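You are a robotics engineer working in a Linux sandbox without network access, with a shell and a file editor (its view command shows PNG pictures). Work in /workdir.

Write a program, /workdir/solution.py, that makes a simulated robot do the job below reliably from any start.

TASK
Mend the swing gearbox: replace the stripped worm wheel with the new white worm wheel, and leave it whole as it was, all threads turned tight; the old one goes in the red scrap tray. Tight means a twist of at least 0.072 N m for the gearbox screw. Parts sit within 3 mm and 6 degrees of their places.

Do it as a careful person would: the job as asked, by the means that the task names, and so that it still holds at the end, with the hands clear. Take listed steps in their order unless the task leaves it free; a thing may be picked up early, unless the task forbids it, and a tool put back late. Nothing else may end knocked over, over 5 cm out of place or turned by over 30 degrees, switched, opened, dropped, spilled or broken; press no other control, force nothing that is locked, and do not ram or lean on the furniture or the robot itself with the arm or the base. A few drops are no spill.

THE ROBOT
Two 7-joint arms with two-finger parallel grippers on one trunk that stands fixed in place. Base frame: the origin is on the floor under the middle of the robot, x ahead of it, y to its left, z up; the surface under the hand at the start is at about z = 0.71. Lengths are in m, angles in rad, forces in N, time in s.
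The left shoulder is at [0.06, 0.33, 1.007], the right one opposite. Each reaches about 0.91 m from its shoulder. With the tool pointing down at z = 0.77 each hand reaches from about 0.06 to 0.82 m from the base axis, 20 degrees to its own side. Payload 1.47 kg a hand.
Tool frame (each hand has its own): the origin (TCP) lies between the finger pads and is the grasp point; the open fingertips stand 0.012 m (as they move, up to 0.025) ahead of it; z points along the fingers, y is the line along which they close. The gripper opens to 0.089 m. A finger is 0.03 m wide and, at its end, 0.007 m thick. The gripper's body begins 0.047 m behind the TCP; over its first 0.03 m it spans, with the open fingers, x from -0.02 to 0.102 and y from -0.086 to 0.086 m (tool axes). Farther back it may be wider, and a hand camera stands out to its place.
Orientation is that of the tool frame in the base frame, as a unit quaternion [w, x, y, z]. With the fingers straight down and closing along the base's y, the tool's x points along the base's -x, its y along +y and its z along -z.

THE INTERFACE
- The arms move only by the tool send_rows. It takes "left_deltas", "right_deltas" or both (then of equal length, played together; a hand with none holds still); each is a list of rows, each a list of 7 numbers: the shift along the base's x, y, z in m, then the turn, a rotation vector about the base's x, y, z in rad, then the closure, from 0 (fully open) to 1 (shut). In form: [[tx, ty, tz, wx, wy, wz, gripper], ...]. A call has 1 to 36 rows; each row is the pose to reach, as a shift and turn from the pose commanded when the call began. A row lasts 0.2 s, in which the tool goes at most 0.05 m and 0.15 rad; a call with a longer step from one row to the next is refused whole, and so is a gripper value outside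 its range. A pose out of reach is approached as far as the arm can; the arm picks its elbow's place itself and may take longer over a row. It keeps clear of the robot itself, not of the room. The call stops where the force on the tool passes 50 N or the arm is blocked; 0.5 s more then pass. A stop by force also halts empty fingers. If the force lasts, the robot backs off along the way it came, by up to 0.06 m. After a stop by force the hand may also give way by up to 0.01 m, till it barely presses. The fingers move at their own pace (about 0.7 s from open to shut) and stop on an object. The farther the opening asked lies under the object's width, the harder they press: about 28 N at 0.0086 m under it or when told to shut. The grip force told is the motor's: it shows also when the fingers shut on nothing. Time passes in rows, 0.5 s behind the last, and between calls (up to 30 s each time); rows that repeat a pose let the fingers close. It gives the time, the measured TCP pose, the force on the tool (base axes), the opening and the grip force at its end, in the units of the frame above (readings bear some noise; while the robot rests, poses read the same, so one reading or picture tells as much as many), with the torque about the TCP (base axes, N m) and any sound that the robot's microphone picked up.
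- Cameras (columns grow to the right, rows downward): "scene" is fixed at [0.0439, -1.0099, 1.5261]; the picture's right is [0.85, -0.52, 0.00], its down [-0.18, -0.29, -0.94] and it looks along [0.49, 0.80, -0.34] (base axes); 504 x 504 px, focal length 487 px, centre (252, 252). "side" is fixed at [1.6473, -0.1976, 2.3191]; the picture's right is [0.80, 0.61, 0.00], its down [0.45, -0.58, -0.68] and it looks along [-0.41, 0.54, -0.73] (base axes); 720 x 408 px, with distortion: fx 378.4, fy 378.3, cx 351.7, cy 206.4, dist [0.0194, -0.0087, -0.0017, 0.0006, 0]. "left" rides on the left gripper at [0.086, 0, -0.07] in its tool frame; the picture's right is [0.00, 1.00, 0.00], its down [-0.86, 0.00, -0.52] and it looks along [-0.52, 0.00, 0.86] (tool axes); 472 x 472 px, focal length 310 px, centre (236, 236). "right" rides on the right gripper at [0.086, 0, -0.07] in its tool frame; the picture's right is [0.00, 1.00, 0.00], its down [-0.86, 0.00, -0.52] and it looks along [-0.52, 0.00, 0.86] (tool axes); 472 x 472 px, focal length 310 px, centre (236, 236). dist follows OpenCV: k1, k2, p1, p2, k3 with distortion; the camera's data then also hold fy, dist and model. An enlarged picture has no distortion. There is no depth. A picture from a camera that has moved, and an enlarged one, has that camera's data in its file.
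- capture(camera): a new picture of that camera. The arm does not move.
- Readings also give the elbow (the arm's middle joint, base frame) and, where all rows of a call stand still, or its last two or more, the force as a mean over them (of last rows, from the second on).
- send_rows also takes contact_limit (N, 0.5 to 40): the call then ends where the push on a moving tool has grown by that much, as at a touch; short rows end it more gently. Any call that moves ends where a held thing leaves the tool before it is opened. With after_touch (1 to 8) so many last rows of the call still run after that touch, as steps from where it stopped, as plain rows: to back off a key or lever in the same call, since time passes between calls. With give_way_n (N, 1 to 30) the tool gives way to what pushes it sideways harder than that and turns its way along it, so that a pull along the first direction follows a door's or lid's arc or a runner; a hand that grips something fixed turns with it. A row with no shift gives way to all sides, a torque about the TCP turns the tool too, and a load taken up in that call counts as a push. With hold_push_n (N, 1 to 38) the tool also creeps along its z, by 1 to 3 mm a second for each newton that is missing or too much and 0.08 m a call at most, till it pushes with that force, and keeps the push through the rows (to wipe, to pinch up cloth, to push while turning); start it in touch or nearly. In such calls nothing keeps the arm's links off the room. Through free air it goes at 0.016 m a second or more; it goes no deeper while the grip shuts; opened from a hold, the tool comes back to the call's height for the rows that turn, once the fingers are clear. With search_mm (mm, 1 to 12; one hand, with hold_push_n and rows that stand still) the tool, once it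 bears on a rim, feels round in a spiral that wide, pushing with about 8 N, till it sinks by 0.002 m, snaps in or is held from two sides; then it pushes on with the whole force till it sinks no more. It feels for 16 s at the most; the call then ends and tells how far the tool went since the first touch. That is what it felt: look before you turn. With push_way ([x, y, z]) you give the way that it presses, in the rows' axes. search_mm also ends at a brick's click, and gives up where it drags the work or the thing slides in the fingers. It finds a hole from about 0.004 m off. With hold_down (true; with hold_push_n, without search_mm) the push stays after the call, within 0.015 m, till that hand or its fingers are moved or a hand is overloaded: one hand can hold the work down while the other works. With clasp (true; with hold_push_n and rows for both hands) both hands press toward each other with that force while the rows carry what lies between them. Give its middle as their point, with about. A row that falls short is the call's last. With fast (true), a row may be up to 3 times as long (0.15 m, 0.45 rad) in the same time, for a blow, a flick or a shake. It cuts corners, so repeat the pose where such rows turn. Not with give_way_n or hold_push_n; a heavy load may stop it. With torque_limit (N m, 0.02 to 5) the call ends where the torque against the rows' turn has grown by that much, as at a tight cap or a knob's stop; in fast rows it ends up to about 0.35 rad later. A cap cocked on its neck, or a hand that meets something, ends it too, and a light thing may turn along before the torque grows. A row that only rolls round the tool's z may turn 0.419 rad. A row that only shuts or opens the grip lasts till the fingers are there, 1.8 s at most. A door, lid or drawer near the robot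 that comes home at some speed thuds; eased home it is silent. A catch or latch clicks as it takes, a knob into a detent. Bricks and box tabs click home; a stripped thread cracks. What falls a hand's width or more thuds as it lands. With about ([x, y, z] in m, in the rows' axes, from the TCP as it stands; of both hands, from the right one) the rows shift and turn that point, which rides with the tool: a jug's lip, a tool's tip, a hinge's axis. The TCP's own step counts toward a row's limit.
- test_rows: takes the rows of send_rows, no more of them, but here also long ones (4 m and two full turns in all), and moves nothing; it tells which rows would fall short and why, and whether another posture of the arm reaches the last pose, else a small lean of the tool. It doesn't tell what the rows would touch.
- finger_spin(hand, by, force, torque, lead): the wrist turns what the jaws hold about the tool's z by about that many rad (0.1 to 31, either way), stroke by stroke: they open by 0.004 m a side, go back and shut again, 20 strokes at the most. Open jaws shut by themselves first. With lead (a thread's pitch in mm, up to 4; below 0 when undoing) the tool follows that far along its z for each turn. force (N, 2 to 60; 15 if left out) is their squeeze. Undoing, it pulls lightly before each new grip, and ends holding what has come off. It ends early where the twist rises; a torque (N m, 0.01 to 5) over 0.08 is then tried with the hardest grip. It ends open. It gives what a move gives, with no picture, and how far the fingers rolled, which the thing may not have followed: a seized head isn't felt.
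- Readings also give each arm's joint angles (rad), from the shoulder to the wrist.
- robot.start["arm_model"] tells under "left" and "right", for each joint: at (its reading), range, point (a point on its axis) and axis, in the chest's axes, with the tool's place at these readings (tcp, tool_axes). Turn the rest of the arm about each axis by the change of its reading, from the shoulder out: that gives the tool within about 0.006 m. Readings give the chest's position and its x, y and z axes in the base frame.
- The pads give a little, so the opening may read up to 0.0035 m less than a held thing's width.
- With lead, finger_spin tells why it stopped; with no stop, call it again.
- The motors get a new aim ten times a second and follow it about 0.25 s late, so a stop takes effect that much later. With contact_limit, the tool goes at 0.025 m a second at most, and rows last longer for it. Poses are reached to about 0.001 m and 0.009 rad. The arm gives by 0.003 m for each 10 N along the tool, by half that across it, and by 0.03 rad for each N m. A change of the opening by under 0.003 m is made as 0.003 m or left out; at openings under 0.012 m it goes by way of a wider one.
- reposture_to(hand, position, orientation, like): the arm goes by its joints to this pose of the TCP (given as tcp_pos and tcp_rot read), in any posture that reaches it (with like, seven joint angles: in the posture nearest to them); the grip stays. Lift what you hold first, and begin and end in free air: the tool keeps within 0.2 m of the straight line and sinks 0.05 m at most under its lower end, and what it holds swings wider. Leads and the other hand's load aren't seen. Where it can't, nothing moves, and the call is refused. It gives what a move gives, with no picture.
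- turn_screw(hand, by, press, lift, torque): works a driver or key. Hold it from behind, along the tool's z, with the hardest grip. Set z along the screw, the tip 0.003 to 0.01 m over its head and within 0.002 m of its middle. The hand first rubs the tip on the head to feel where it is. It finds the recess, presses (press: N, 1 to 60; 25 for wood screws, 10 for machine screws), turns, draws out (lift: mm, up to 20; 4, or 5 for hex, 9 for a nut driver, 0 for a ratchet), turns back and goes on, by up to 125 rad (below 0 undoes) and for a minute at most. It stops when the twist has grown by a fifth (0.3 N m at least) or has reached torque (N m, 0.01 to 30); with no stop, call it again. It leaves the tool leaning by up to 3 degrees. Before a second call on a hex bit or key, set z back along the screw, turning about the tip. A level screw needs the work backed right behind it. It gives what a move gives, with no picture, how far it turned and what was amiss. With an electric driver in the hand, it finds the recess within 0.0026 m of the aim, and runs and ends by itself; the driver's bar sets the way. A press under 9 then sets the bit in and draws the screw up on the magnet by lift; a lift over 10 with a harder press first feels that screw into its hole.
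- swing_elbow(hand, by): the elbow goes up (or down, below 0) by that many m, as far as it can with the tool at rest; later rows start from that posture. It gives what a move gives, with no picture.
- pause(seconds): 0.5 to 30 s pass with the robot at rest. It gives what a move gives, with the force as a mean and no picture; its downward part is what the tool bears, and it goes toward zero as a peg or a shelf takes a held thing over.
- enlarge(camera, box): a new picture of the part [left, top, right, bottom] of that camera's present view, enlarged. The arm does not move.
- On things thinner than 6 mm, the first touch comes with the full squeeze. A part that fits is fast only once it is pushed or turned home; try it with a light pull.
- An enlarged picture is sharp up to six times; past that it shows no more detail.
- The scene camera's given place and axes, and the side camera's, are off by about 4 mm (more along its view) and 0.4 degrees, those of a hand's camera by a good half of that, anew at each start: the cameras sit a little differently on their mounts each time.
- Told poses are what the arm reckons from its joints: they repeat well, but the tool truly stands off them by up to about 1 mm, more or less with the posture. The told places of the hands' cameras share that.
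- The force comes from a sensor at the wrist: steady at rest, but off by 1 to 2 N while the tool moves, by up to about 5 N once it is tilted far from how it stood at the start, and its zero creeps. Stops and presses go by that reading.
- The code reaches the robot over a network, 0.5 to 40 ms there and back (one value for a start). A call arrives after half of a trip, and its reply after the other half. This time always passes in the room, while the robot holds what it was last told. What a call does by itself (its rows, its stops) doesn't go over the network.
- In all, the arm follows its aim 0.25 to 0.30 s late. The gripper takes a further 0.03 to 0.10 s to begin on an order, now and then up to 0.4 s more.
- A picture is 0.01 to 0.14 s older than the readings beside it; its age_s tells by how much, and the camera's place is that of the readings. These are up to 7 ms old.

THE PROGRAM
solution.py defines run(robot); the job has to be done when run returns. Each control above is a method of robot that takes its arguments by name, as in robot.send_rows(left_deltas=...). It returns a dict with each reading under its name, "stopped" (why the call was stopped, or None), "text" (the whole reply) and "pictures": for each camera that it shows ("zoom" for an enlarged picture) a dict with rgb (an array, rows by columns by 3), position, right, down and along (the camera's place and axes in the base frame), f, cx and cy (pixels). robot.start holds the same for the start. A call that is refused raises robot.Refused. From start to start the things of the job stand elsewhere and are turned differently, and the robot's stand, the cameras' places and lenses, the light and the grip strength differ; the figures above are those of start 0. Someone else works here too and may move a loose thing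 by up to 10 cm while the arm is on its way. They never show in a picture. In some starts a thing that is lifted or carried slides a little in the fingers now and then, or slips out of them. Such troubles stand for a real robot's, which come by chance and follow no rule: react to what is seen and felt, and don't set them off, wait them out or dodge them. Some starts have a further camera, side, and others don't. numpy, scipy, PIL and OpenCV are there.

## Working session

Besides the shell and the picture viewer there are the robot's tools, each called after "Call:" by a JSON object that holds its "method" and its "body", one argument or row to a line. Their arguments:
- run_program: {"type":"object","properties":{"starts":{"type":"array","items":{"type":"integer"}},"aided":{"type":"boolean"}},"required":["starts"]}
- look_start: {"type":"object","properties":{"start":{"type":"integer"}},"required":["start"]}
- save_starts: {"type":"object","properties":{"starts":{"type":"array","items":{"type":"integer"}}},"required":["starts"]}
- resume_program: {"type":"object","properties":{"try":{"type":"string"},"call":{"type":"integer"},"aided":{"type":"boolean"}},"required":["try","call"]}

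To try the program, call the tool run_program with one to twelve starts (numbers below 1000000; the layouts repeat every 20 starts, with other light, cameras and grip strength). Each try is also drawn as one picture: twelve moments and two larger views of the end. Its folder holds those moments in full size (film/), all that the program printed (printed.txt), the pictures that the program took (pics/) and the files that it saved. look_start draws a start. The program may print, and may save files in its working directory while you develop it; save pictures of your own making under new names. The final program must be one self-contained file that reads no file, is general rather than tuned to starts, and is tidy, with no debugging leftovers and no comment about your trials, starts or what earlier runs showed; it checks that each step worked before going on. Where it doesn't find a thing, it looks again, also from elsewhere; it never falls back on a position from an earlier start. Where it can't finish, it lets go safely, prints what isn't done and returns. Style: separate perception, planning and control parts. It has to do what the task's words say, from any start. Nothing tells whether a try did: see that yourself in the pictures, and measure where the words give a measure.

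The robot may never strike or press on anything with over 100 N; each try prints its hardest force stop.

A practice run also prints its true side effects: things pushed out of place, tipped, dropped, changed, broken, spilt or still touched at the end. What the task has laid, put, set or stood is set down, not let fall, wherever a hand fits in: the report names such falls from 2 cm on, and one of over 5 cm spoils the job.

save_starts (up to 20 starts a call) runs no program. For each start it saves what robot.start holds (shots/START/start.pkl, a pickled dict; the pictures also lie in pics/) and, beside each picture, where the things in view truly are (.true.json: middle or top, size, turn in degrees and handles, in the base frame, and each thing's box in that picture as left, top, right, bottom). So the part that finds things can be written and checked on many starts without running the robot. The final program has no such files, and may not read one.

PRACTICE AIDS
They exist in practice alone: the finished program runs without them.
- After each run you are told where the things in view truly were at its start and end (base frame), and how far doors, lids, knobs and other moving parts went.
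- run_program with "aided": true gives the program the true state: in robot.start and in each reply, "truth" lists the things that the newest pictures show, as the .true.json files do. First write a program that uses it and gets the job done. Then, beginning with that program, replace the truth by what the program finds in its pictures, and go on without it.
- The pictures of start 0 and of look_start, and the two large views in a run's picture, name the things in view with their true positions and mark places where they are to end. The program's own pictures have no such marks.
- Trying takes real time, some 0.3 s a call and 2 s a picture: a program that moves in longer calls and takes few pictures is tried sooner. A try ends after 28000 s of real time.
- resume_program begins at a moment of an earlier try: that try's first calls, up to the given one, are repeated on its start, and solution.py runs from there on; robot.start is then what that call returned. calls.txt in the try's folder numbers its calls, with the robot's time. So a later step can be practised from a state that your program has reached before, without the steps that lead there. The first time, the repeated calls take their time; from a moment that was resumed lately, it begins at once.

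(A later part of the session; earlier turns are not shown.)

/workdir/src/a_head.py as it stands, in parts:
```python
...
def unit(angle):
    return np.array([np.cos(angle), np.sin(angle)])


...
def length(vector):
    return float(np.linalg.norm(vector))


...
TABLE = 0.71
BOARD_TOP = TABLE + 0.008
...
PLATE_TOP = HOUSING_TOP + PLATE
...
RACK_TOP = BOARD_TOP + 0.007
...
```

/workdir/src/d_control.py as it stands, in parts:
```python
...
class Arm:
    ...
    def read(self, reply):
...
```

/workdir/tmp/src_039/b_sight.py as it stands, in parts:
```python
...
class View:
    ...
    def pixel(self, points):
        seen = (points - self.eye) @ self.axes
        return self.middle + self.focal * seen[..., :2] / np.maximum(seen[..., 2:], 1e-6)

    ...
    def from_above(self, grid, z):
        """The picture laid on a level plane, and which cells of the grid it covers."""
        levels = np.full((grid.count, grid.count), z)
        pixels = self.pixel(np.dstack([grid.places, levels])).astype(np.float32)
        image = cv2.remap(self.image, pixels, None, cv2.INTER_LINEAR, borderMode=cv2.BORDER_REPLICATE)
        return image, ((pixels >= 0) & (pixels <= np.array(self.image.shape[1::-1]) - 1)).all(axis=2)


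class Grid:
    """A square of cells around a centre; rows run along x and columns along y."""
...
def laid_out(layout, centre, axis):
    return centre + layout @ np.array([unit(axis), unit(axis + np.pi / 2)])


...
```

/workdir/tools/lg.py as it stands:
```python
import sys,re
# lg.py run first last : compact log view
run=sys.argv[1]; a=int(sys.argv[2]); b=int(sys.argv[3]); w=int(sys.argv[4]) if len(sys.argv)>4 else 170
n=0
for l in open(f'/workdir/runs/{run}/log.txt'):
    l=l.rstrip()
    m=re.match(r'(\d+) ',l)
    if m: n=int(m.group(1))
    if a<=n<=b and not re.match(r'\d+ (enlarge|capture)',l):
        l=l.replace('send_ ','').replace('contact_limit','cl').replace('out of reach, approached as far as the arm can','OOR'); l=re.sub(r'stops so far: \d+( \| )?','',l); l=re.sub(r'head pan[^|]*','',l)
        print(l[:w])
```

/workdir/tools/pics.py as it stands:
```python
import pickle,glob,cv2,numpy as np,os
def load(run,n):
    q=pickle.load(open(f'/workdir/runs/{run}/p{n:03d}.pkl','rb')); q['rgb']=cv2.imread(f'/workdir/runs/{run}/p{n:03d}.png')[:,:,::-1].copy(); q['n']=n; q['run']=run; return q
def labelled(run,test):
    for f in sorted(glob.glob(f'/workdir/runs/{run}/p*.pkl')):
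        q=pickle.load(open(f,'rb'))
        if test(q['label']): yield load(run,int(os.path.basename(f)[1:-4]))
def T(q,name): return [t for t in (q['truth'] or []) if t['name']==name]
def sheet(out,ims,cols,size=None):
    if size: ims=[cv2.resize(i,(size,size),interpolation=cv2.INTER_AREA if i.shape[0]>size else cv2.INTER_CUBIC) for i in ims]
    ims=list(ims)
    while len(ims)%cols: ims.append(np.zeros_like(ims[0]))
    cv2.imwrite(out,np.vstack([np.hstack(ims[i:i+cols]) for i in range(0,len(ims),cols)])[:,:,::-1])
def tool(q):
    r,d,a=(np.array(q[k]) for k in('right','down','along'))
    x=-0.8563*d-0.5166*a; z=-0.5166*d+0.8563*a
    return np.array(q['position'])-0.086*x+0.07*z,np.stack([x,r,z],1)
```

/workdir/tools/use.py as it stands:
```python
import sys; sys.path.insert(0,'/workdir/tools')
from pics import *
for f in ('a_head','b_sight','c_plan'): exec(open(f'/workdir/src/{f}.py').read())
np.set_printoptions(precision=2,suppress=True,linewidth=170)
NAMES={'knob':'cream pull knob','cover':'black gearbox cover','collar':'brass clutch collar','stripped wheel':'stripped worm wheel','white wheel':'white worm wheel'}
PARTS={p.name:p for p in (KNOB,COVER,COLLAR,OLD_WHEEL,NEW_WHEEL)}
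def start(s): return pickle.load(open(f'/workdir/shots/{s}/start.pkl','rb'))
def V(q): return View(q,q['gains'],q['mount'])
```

```bash
cd /workdir && python3 tools/lg.py 041_start174 994 999 250; grep -n "passed 50\|force on the tool passed\|force stop" runs/041_start178/log.txt runs/041_start172/log.txt | cut -c1-300; tail -2 runs/041_start173/log.txt | cut -c1-200
```

```text
994 1340 r 0.4012 -0.269 0.8919 h1.503 F -0.3 -0.3 0.1 Tz 0.04 o 0.0 J -0.1 0.1 -1.41 n=10
>> experiment>fetch>pick_up>stand_up>locate_fallen>search_fallen>search>recognise>examine[white wheel]
## find_lying Lying(middle=([ 0.4052, -0.2214, 0.7252]), tilt=(1.8849555921538759), direction=(0.6610946637606947), score=1.5950689315795898)
>> experiment>fetch>pick_up>stand_up>seize>travel[white wheel]
996 1344 r 0.4121 -0.2163 0.7794 h-0.911 F 0.0 -0.5 0.2 Tz 0.03 o 0.0511 J -0.5 -0.1 1.33 n=13
>> experiment>fetch>pick_up>stand_up>seize>touch[white wheel]
997 1347 r 0.4115 -0.2165 0.7586 h-0.909 F -0.2 -0.1 -0.2 Tz 0.03 o 0.0511 J -0.5 -0.3 1.44 n=24 cl=2 stopped in row 16 (right hand): touch
>> experiment>fetch>pick_up>stand_up>seize[white wheel]
998 1348 r 0.4119 -0.2163 0.7595 h-0.909 F -0.1 -0.4 -0.2 Tz 0.04 o 0.0511 J -0.5 -0.3 1.44 n=1
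>> experiment>fetch>pick_up>stand_up>seize>grip>stay[white wheel]
999 1349 r 0.4118 -0.2163 0.7594 h-0.909 F -0.1 -0.4 -0.3 Tz 0.04 o 0.0511 J -0.5 -0.3 1.44 n=3
## TROUBLE the fingers do not get at the fallen white wheel
>> experiment[white wheel]
runs/041_start178/log.txt:1676:785 1394 send_ r 0.3881 -0.0034 0.8191 h0.769 F -1.4 -0.3 4.5 Tz -0.03 o 0.018 J -0.2 -0.5 0.34 n=9 stopped in row 9 (right hand): the force on the tool passed its limit at 144 N (the readings are from after the stop); the commanded pose is now the measured one
runs/041_start178/log.txt:1677:## TROUBLE the right arm stopped in row 9 (right hand): the force on the tool passed its limit at 144 N (the readings are from after the stop); the commanded pose is now the measured one
runs/041_start178/log.txt:1721:806 1426 send_ r 0.4032 0.0203 0.8174 h-0.841 F -0.6 -0.4 4.5 Tz 0.0 o 0.0259 J 0.0 -0.4 1.94 n=14 stopped in row 14 (right hand): the force on the tool passed its limit at 75 N (the readings are from after the stop); the commanded pose is now the measured one
runs/041_start178/log.txt:1722:## TROUBLE the right arm stopped in row 14 (right hand): the force on the tool passed its limit at 75 N (the readings are from after the stop); the commanded pose is now the measured one
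runs/041_start178/log.txt:1767:827 1459 send_ r 0.4076 0.0165 0.8187 h-0.798 F 0.1 -0.2 3.7 Tz 0.0 o 0.0277 J 0.0 -0.4 1.89 n=14 stopped in row 14 (right hand): the force on the tool passed its limit at 66 N (the readings are from after the stop); the commanded pose is now the measured one
runs/041_start178/log.txt:1768:## TROUBLE the right arm stopped in row 14 (right hand): the force on the tool passed its limit at 66 N (the readings are from after the stop); the commanded pose is now the measured one
runs/041_start172/log.txt:632:291 492 send_ r 0.5932 -0.1647 0.7997 h0.277 F -0.8 -1.3 3.7 Tz 0.02 o 0.0413 J -0.1 -0.4 0.26 n=10 stopped in row 10 (right hand): the force on the tool passed its limit at 50 N (the readings are from after the stop); the commanded pose is now the measured one
runs/041_start172/log.txt:633:## TROUBLE the right arm stopped in row 10 (right hand): the force on the tool passed its limit at 50 N (the readings are from after the stop); the commanded pose is now the measured one
793 1407 send_ r 0.3292 -0.4199 0.9998 h1.177 F -0.4 0.1 0.6 Tz 0.01 o 0.0179 J 0.2 -0.3 -1.23 n=9 
794 1409 repos r 0.3296 -0.4204 1.0003 h-0.325 F -0.3 -0.1 0.5 Tz 0.02 o 0.0179 J -0.3 -0.0 0.01  
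```

```bash
cd /workdir && python3 tools/lg.py 041_start172 104 150 200 | grep -v "^>>" | grep -v enlarge | cut -c1-200 | tail -32; echo; python3 tools/lg.py 041_start173 655 700 200 | grep -v "^>>" | cut -c1-200 | head -30; python3 -c "
import json
for t in json.load(open('shots/0/pics/000_scene.true.json')) if isinstance(json.load(open('shots/0/pics/000_scene.true.json')),list) else json.load(open('shots/0/pics/000_scene.true.json'))['things']: print({k:v for k,v in t.items() if k!='box'})" | cut -c1-220
```

```text
120 239 r 0.655 -0.2943 0.8804 h-1.579 F 0.2 -0.5 -0.5 Tz 0.0 o 0.0 J 0.3 0.2 1.52 n=13
## truth screws [0.654, -0.324, 0.733] 0
## find_pattern [ 0.6555 -0.3467] -1.5785 sc [0.23 1.99 2.03] off [2. 0. 0.]
122 242 r 0.6144 -0.3167 0.8807 h-0.580 F 0.2 -1.1 -0.2 Tz 0.0 o 0.0 J 0.2 0.1 0.55 n=7
## find_pattern [ 0.6555 -0.3466] -1.5812 sc [0.42 1.97 1.97] off [2. 0.1 0.2]
124 244 r 0.6293 -0.2819 0.884 h-0.983 F 0.2 -0.2 -0.2 Tz -0.01 o 0.0 J 0.3 0.1 1.0 n=5
126 247 r 0.6393 -0.3679 0.885 h1.213 F 0.1 -0.8 0.3 Tz 0.0 o 0.0 J -0.1 -0.0 -1.26 n=10
## find_lying Lying(middle=([ 0.6534, -0.3261, 0.7206]), tilt=(3.141592653589793), direction=(-0.1111111111111111), score=0.766899049282074)
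128 251 r 0.653 -0.326 0.7789 h1.458 F 0.2 -0.4 -0.1 Tz 0.01 o 0.0179 J -0.1 -0.1 -1.41 n=7
129 256 r 0.654 -0.3261 0.7513 h1.458 F 0.3 -0.6 0.4 Tz 0.0 o 0.0179 J -0.1 -0.1 -1.41 n=24 cl=2 stopped in row 22 (right hand): touch
130 256 r 0.6534 -0.3259 0.7524 h1.458 F 0.3 -0.5 -0.3 Tz -0.02 o 0.0179 J -0.1 -0.1 -1.41 n=1
131 258 r 0.6534 -0.3259 0.7523 h1.458 F 0.4 -0.5 -0.2 Tz 0.0 o 0.0179 J -0.1 -0.1 -1.41 n=3
## TROUBLE the fingers do not get at the fallen screw
## truth screws [0.654, -0.324, 0.732] 0
134 259 l 0.3301 0.4501 0.9998 h0.419 F -0.3 0.0 0.0 Tz 0.0 o 0.0 J -0.4 -0.0 0.01 n=3
135 260 r 0.6534 -0.3259 0.7523 h1.458 F 0.3 -0.5 -0.3 Tz -0.01 o 0.0179 J -0.1 -0.1 -1.41 n=3
136 261 l 0.3301 0.4501 0.9998 h0.419 F -0.5 -0.1 0.1 Tz 0.0 o 0.0 J -0.4 -0.0 0.01 n=1
137 262 l 0.3301 0.4501 0.9998 h0.419 F -0.4 -0.2 0.1 Tz 0.0 o 0.0 J -0.4 -0.0 0.01 n=1
138 262 repos l 0.3301 0.4501 0.9998 h0.419 F -0.4 -0.1 0.2 Tz 0.0 o 0.0 J -0.4 -0.0 0.01
139 264 r 0.6527 -0.3265 0.9105 h1.458 F 0.3 -0.6 -0.7 Tz -0.01 o 0.0179 J -0.1 -0.0 -1.42 n=4
140 266 r 0.3291 -0.4194 1.0002 h1.182 F 0.1 -0.7 -0.3 Tz -0.01 o 0.0179 J -0.2 -0.0 -1.46 n=9
141 269 repos r 0.3303 -0.4198 0.9998 h-0.319 F 0.2 -0.4 0.0 Tz -0.01 o 0.0179 J -0.3 -0.0 0.0
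142 273 r 0.6051 -0.1515 0.9157 h1.526 F 0.5 -0.6 0.0 Tz -0.01 o 0.0179 J 0.2 -0.1 -1.17 n=14
## truth screws [0.575, -0.133, 0.773] 0 [0.637, -0.136, 0.773] 0 [0.654, -0.324, 0.732] 0
## find_pattern [ 0.6081 -0.104 ] 1.5251 sc [0.43 1.12 1.1 ] off [1. 0.2 0.2]
144 277 r 0.6548 -0.2954 0.881 h-1.579 F 0.4 -0.7 -0.2 Tz -0.01 o 0.0179 J 0.3 0.2 1.52 n=13
## truth screws [0.654, -0.324, 0.732] 0
## find_pattern [ 0.656 -0.3464] -1.5785 sc [0.25 2.  2.1 ] off [2.3 0. 0. ]
146 280 r 0.6148 -0.3171 0.8812 h-0.580 F 0.5 -0.6 -0.3 Tz 0.0 o 0.0179 J 0.2 0.1 0.55 n=7
## find_pattern [ 0.6558 -0.3465] -1.5814 sc [0.43 2.04 1.99] off [1.9 0.1 0. ]
148 282 r 0.6277 -0.2866 0.8836 h-0.997 F 0.3 -0.5 -0.1 Tz 0.0 o 0.0 J 0.3 0.1 1.0 n=5
150 285 r 0.6362 -0.3716 0.8832 h1.208 F 0.1 -0.7 -0.3 Tz -0.01 o 0.0 J -0.1 -0.0 -1.26 n=10

## find_lying Lying(middle=([0.5196, 0.0265, 0.723 ]), tilt=(1.3439035240356338), direction=(0.6240576267236577), score=0.6358843445777893)
## find_lying Lying(middle=([ 0.4236, -0.1064, 0.715 ]), tilt=(1.3439035240356338), direction=(1.7823662890313665), score=1.4627587795257568)
657 1199 r 0.3801 -0.0855 0.8821 h-0.450 F -0.3 -0.2 0.6 Tz 0.03 o 0.0 J 0.3 0.1 1.06 n=14
659 1202 r 0.4328 -0.1534 0.8821 h1.751 F -0.1 0.4 1.0 Tz 0.01 o 0.0 J 0.4 0.0 -1.31 n=10
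## find_lying Lying(middle=([ 0.4236, -0.1064, 0.715 ]), tilt=(1.3439035240356338), direction=(1.7823662890313665), score=1.6009610891342163)
661 1207 r 0.4249 -0.1116 0.7696 h0.214 F -0.2 0.0 0.7 Tz 0.02 o 0.0248 J 0.3 -0.1 0.4 n=11
662 1211 r 0.4244 -0.1115 0.7429 h0.214 F 0.1 -0.3 1.2 Tz 0.01 o 0.0248 J 0.4 -0.1 0.42 n=24 cl=2 stopped in row 20 (right hand): touch
663 1212 r 0.4244 -0.1111 0.7439 h0.214 F -0.3 0.2 0.9 Tz 0.02 o 0.0248 J 0.4 -0.1 0.42 n=1
664 1213 r 0.4243 -0.1111 0.7439 h0.214 F -0.2 0.1 1.1 Tz 0.02 o 0.0248 J 0.4 -0.1 0.42 n=3
## TROUBLE the fingers do not get at the fallen screw
## truth screws [0.425, -0.11, 0.713] 77
667 1214 l 0.3299 0.4499 0.9999 h0.415 F 0.1 -0.5 0.9 Tz 0.0 o 0.0308 J -0.4 -0.0 0.01 n=3
668 1216 r 0.4243 -0.1112 0.7439 h0.214 F -0.3 0.2 1.1 Tz 0.01 o 0.0248 J 0.4 -0.1 0.42 n=3
669 1216 l 0.3299 0.4499 0.9999 h0.415 F 0.1 -0.4 0.9 Tz 0.01 o 0.0308 J -0.4 -0.0 0.01 n=1
670 1217 l 0.3299 0.4499 0.9999 h0.415 F -0.1 -0.5 1.0 Tz 0.01 o 0.0308 J -0.4 -0.0 0.01 n=1
671 1218 repos l 0.3299 0.4499 0.9999 h0.415 F 0.1 -0.5 0.9 Tz 0.01 o 0.0308 J -0.4 -0.0 0.01
672 1220 r 0.4245 -0.1117 0.9096 h0.214 F -0.1 0.1 0.8 Tz 0.02 o 0.0248 J 0.3 0.0 0.31 n=5
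673 1222 r 0.3298 -0.4215 0.9991 h0.212 F -0.2 0.1 0.9 Tz 0.01 o 0.0248 J 0.0 -0.2 -0.36 n=9
674 1223 repos r 0.3301 -0.42 0.9999 h-0.327 F -0.5 0.0 1.0 Tz 0.02 o 0.0248 J -0.3 -0.0 0.01
675 1226 r 0.4693 -0.0489 0.9142 h1.820 F -0.4 0.2 1.0 Tz 0.02 o 0.0248 J 0.4 -0.0 -1.19 n=15
## truth screws [0.42, 0.019, 0.778] 0 [0.425, -0.11, 0.713] 77
## find_pattern [ 0.4582 -0.003 ] 1.8111 sc [1.24 0.26 0.87] off [0.2 0.3 0.4]
677 1231 r 0.5588 -0.1903 0.8797 h-1.579 F -0.2 0.0 0.9 Tz 0.02 o 0.0248 J 0.4 0.0 1.82 n=14
## truth screws [0.425, -0.11, 0.713] 77 [0.56, -0.271, 0.725] 0
## find_pattern [ 0.5601 -0.2409] -1.5708 sc [2.01 0.52 1.29] off [0.3 1.6 0.5]
679 1233 r 0.5181 -0.2121 0.8795 h-0.582 F 0.1 0.1 0.8 Tz 0.02 o 0.0248 J 0.3 0.0 0.83 n=7
## find_pattern [ 0.5602 -0.2406] -1.5668 sc [2.07 0.52 1.3 ] off [0.4 1.3 0.6]
681 1236 r 0.3813 -0.0865 0.8816 h-0.448 F -0.5 0.4 0.9 Tz 0.01 o 0.0 J 0.5 0.0 1.08 n=7
## truth screws [0.425, -0.11, 0.713] 77
683 1239 r 0.4326 -0.1541 0.8819 h1.752 F -0.3 -0.1 0.9 Tz 0.02 o 0.0 J 0.5 -0.0 -1.31 n=10
{'name': 'pedestal fan motor', 'centre': [0.497, -0.101, 0.766], 'size': [0.2, 0.11, 0.112], 'yaw': -88.0, 'tilt': 0, 'foot_top_z': [0.71, 0.822]}
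{'name': 'white worm wheel', 'centre': [0.536, -0.286, 0.736], 'size': [0.029, 0.029, 0.036], 'yaw': 135.0, 'tilt': 0, 'foot_top_z': [0.718, 0.754]}
{'name': 'black gearbox cover', 'centre': [0.498, -0.151, 0.788], 'size': [0.078, 0.076, 0.031], 'yaw': -88.0, 'tilt': 0, 'foot_top_z': [0.773, 0.804]}
{'name': 'gearbox screw', 'centre': [0.466, -0.122, 0.773], 'size': [0.009, 0.009, 0.015], 'yaw': -88.0, 'tilt': 0, 'foot_top_z': [0.765, 0.78]}
{'name': 'gearbox screw', 'centre': [0.468, -0.182, 0.773], 'size': [0.009, 0.009, 0.015], 'yaw': -88.0, 'tilt': 0, 'foot_top_z': [0.765, 0.78]}
{'name': 'gearbox screw', 'centre': [0.53, -0.18, 0.773], 'size': [0.009, 0.009, 0.015], 'yaw': -88.0, 'tilt': 0, 'foot_top_z': [0.765, 0.78]}
{'name': 'cream pull knob', 'centre': [0.498, -0.151, 0.823], 'size': [0.022, 0.022, 0.026], 'yaw': -88.0, 'tilt': 0, 'foot_top_z': [0.81, 0.836]}
{'name': 'gear scrap', 'top': [0.509, 0.087, 0.714], 'size': [0.104, 0.104], 'yaw': -80.0}
{'name': 'blue screwdriver', 'centre': [0.467, -0.34, 0.733], 'size': [0.204, 0.034, 0.031], 'yaw': -90.0, 'tilt': 0, 'foot_top_z': [0.718, 0.749], 'handles': [[0.467, -0.284, 0.733]]}
{'name': 'gear board', 'centre': [0.515, -0.34, 0.721], 'size': [0.225, 0.16, 0.022], 'yaw': -90.0, 'tilt': 0, 'foot_top_z': [0.71, 0.732]}
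{'name': 'red scrap tray', 'centre': [0.509, 0.087, 0.722], 'size': [0.11, 0.11, 0.025], 'yaw': -80.0, 'tilt': 0, 'foot_top_z': [0.71, 0.735]}
{'name': 'gearbox leaflet', 'centre': [0.706, -0.098, 0.844], 'size': [0.42, 0.193, 0.265], 'yaw': -90.0, 'tilt': 0, 'foot_top_z': [0.711, 0.976]}
{'name': 'copper wire', 'centre': [0.63, 0.333, 0.718], 'corners': [[0.967, 0.082, 0.748], [0.35, 0.745, 0.754], [0.35, 0.745, 0.754], [0.923, 0.067, 0.711]], 'top_z': 0.778}
```

```bash
cd /workdir && cat > tmp/geo.py <<'E'
exec(open('tools/use.py').read())
import json,glob
for s in range(20):
    d={}
    for f in glob.glob(f'shots/{s}/pics/*.true.json'):
        j=json.load(open(f)); j=j if isinstance(j,list) else j['things']
        for t in j: d[t['name']]=t
    try:
        dr,b,m,l,c=(d[k] for k in('blue screwdriver','gear board','pedestal fan motor','gearbox leaflet','cream pull knob'))
        butt=np.array(dr['centre'][:2])-0.102*unit(np.radians(dr['yaw']))
        print(s,'butt',(1000*butt).round(),dr['yaw'],'board',(1000*(b['centre'][:2]-butt)).round(),b['yaw'],'leaf',(1000*(l['centre'][:2]-butt)).round(),l['yaw'],l['size'],'gb',(1000*(c['centre'][:2]-butt)).round(),m['yaw'],'mot',(1000*length(np.array(m['centre'][:2])-c['centre'][:2])).__round__())
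    except KeyError as e: print(s,e)
E
python3 tmp/geo.py; ls runs/041_start178/ | grep -v "^p[0-9]\|state"; python3 tools/lg.py 041_start178 778 785 200 | cut -c1-220
```

```text
0 butt [ 467. -238.] -90.0 board [  48. -102.] -90.0 leaf [239. 140.] -90.0 [0.42, 0.193, 0.265] gb [31. 87.] -88.0 mot 50
1 'gearbox leaflet'
2 'gearbox leaflet'
3 butt [ 564. -239.] -90.0 board [  48. -103.] -90.0 leaf [242. 141.] -90.0 [0.42, 0.193, 0.265] gb [-100.   91.] -83.0 mot 50
4 butt [ 467. -188.] -90.0 board [  48. -102.] -90.0 leaf [239. 140.] -90.0 [0.42, 0.193, 0.265] gb [-3. 87.] -97.0 mot 49
5 'gearbox leaflet'
6 butt [ 467. -188.] -90.0 board [  48. -102.] -90.0 leaf [239. 140.] -90.0 [0.42, 0.193, 0.265] gb [35. 80.] -91.0 mot 50
7 butt [ 567. -138.] -90.0 board [  48. -102.] -90.0 leaf [239. 140.] -90.0 [0.42, 0.193, 0.265] gb [-66.  88.] -88.0 mot 50
8 butt [ 462. -196.] -89.0 board [  50. -100.] -89.0 leaf [244. 148.] -90.0 [0.42, 0.193, 0.265] gb [ 37. 116.] -42.0 mot 50
9 butt [ 517. -188.] -90.0 board [  48. -102.] -90.0 leaf [239. 140.] -90.0 [0.42, 0.193, 0.265] gb [-45.  95.] -94.0 mot 50
10 butt [ 467. -138.] -90.0 board [  48. -102.] -90.0 leaf [239. 140.] -90.0 [0.42, 0.193, 0.265] gb [ 5. 82.] -92.0 mot 50
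11 butt [ 467. -238.] -90.0 board [  48. -102.] -90.0 leaf [239. 140.] -90.0 [0.42, 0.193, 0.265] gb [-71. 100.] -136.0 mot 50
12 butt [ 562. -193.] -90.0 board [  48. -102.] -90.0 leaf [244. 145.] -90.0 [0.42, 0.193, 0.265] gb [46. 89.] -92.0 mot 50
13 butt [467. -88.] -90.0 board [  48. -102.] -90.0 leaf [239. 140.] -90.0 [0.42, 0.193, 0.265] gb [-8. 86.] -75.0 mot 51
14 butt [ 467. -238.] -90.0 board [  48. -102.] -90.0 leaf [239. 140.] -90.0 [0.42, 0.193, 0.265] gb [-3. 94.] -92.0 mot 50
15 butt [ 517. -138.] -90.0 board [  48. -102.] -90.0 leaf [239. 140.] -90.0 [0.42, 0.193, 0.265] gb [15. 89.] -92.0 mot 50
16 'gearbox leaflet'
17 butt [ 517. -188.] -90.0 board [  48. -102.] -90.0 leaf [239. 140.] -90.0 [0.42, 0.193, 0.265] gb [-107.  152.] -73.0 mot 50
18 butt [ 458. -144.] -88.0 board [  52. -100.] -88.0 leaf [248. 146.] -90.0 [0.42, 0.193, 0.265] gb [-109.  105.] -136.0 mot 50
19 butt [ 467. -138.] -90.0 board [  48. -102.] -90.0 leaf [239. 140.] -90.0 [0.42, 0.193, 0.265] gb [-6. 87.] -98.0 mot 49
calls.txt
film
film.png
log.txt
pics
printed.txt
solution.py
>> experiment>put_in>retrieve>seize_fallen>locate_fallen>search_fallen>search>recognise>examine>travel[screw]
779 1384 r 0.3613 -0.2331 0.8817 h1.654 F 0.5 0.5 1.7 Tz 0.01 o 0.0 J -0.0 0.2 -1.49 n=10
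>> experiment>put_in>retrieve>seize_fallen>locate_fallen>search_fallen>search>recognise>examine[screw]
## find_lying Lying(middle=([ 0.352 , -0.1849, 0.7126]), tilt=(3.141592653589793), direction=(0.1111111111111111), score=0.6874996423721313)
>> experiment>put_in>retrieve>seize_fallen>locate_fallen>search_fallen>search>recognise>examine>travel[screw]
781 1388 r 0.3427 0.019 0.8828 h-0.202 F 0.5 0.1 1.5 Tz 0.0 o 0.0 J -0.9 0.3 0.89 n=12
>> experiment>put_in>retrieve>seize_fallen>locate_fallen>search_fallen>search>recognise>examine[screw]
>> experiment>put_in>retrieve>seize_fallen>locate_fallen>search_fallen>search>recognise>examine>travel[screw]
783 1391 r 0.4097 -0.0351 0.8827 h1.998 F 0.1 0.9 1.8 Tz 0.01 o 0.0 J -0.5 -0.2 -1.13 n=10
>> experiment>put_in>retrieve>seize_fallen>locate_fallen>search_fallen>search>recognise>examine[screw]
## find_lying Lying(middle=([0.3964, 0.0036, 0.723 ]), tilt=(1.3439035240356338), direction=(3.9137984284615985), score=0.7371547222137451)
>> experiment>put_in>retrieve>seize_fallen>seize>travel[screw]
785 1394 r 0.3881 -0.0034 0.8191 h0.769 F -1.4 -0.3 4.5 Tz -0.03 o 0.018 J -0.2 -0.5 0.34 n=9 stopped in row 9 (right hand): the force on the tool passed its limit at 144 N (the readings are from afte
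## TROUBLE the right arm stopped in row 9 (right hand): the force on the tool passed its limit at 144 N (the readings are from after the stop); the commanded pose is now the measured one
>> experiment[collar]
```

```bash
cd /workdir && python3 - <<'E'
import cv2
a=cv2.imread('runs/041_start178/p782.png'); b=cv2.imread('runs/041_start178/p784.png'); c=cv2.imread('runs/041_start178/p786.png')
import glob
d=cv2.imread('start0/pics/000_right.png'); e=cv2.imread('start0/pics/000_left.png'); f=cv2.imread('runs/041_start178/p003.png') 
import numpy as np
fs=sorted(glob.glob('runs/041_start178/p0*.png'))[:1]; f=cv2.imread(fs[0])
ims=[cv2.resize(i,(500,500)) for i in (a,b,c,d,e,f)]
cv2.imwrite('tmp/g.png',np.vstack([np.hstack(ims[:3]),np.hstack(ims[3:])]))
E
```

```text
[ WARN:0@0.051] global loadsave.cpp:275 findDecoder imread_('runs/041_start178/p003.png'): can't open/read file: check file path/integrity
```

View /workdir/tmp/g.png

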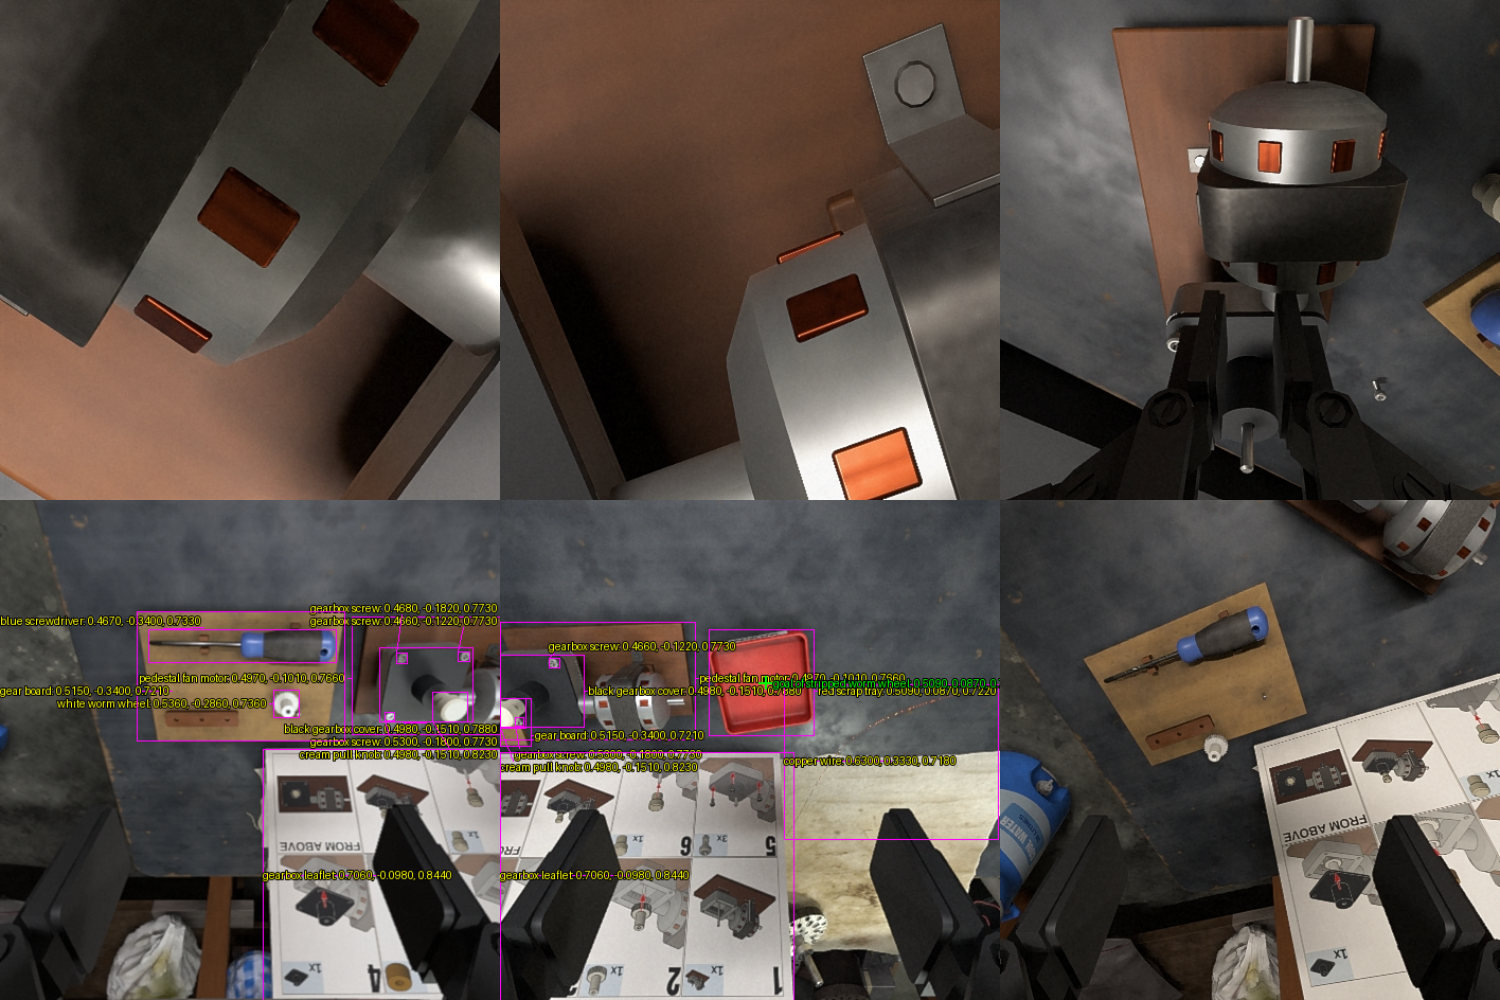

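```bash
cd /workdir && cat > tmp/blk.py <<'E'
exec(open('tools/use.py').read())
def draw(q,blocks):
    v=V(q); im=cv2.resize(q['rgb'],None,fx=1.5,fy=1.5)
    for (x,y,ax,a,b,z0,z1) in blocks:
        c=laid_out(np.array([[a,b],[-a,b],[-a,-b],[a,-b]]),np.array([x,y]),ax)
        P=v.pixel(np.c_[c,[z1]*4])*1.5
        cv2.polylines(im,[np.int32(P)],True,(0,255,0),1)
    return cv2.resize(im,(700,700))
ims=[]
for run,n in (('041_start178',786),('041_start174',146),('041_start174',1000),('041_start173',665)):
    q=load(run,n)
    import glob
    tr={}
    for k in range(n+1):
        try: qq=pickle.load(open(f'runs/{run}/p{k:03d}.pkl','rb'))
        except: continue
        for t in qq['truth'] or []: tr[t['name']]=t
    m=tr['pedestal fan motor']; ax=np.radians(m['yaw'])+np.pi; c=np.array(m['centre'][:2])-0.05*unit(ax)
    b=tr['gear board']; d=np.radians(b['yaw']); 
    B=[(*(c+0.05*unit(ax)),ax,0.1,0.055,0,TABLE+0.008),(*c,ax,0.039,0.038,0,PLATE_TOP),(*(c+0.088*unit(ax)),ax,0.037,0.037,0,TABLE+0.085),(*(c+0.135*unit(ax)),ax,0.015,0.004,0,TABLE+0.054),
       (*b['centre'][:2],d,0.1125,0.08,0,BOARD_TOP),(*(b['centre'][:2]+0.05*unit(d)+0.045*unit(d+np.pi/2)),d,0.045,0.009,0,RACK_TOP)]
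    ims.append(draw(q,B))
sheet('tmp/g.png',ims,2)
E
python3 tmp/blk.py && echo ok
```

```text
ok
```

View /workdir/tmp/g.png

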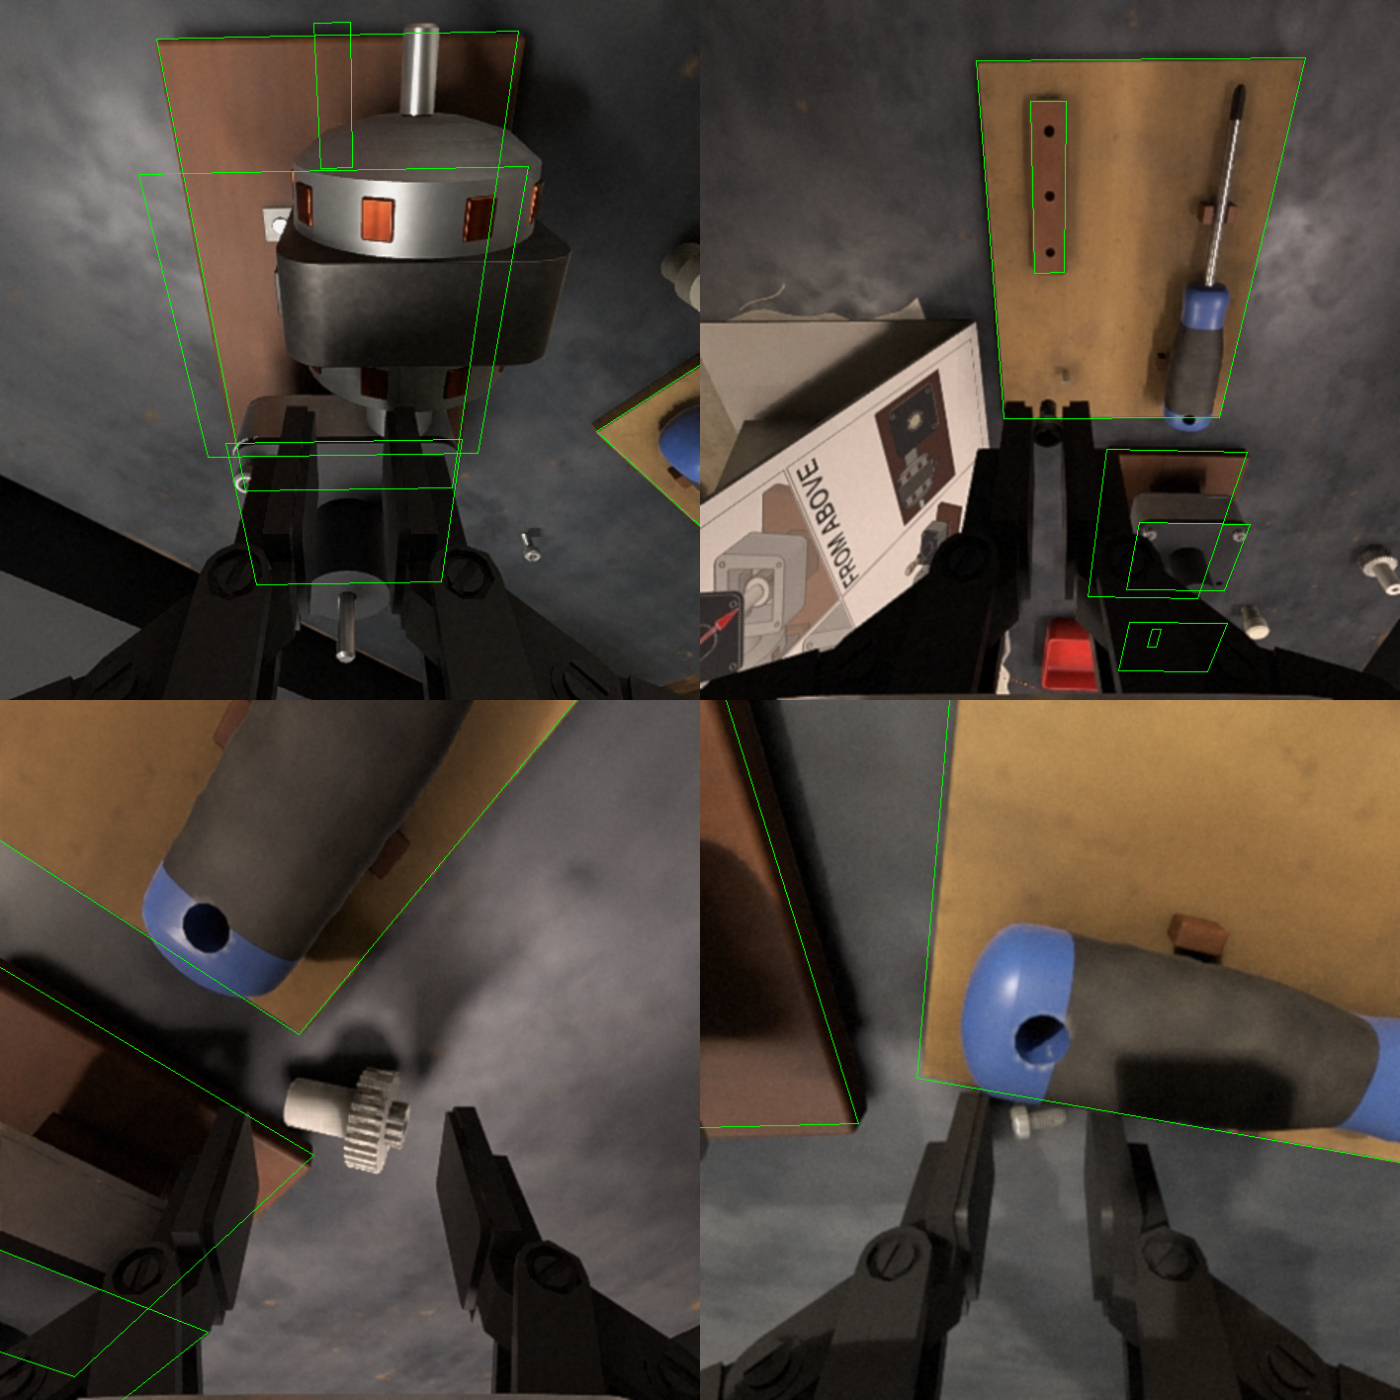

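```bash
cd /workdir && cat > tmp/foot.py <<'E'
exec(open('tools/use.py').read())
import glob
run='041_start173'
qs=[q for q in labelled(run,lambda l:'sight_gearbox' in l)][:3]
print([q['n'] for q in qs])
m=[t for q in qs for t in q['truth'] if t['name']=='pedestal fan motor'][0]
ax=np.radians(m['yaw'])+np.pi; c=np.array(m['centre'][:2])-0.05*unit(ax)
ims=[]
for z in (0.718,0.722,0.726):
    g=Grid(c,0.08,0.00035)
    a=[V(q).from_above(g,z)[0] for q in qs[1:3]]
    im=np.dstack([a[0].mean(2),a[1].mean(2),a[1].mean(2)])
    ims.append(np.uint8(np.clip(np.sqrt(im)*330,0,255)))
sheet('tmp/g.png',ims,3)
E
python3 tmp/foot.py
```

```text
[11, 16, 18]
```

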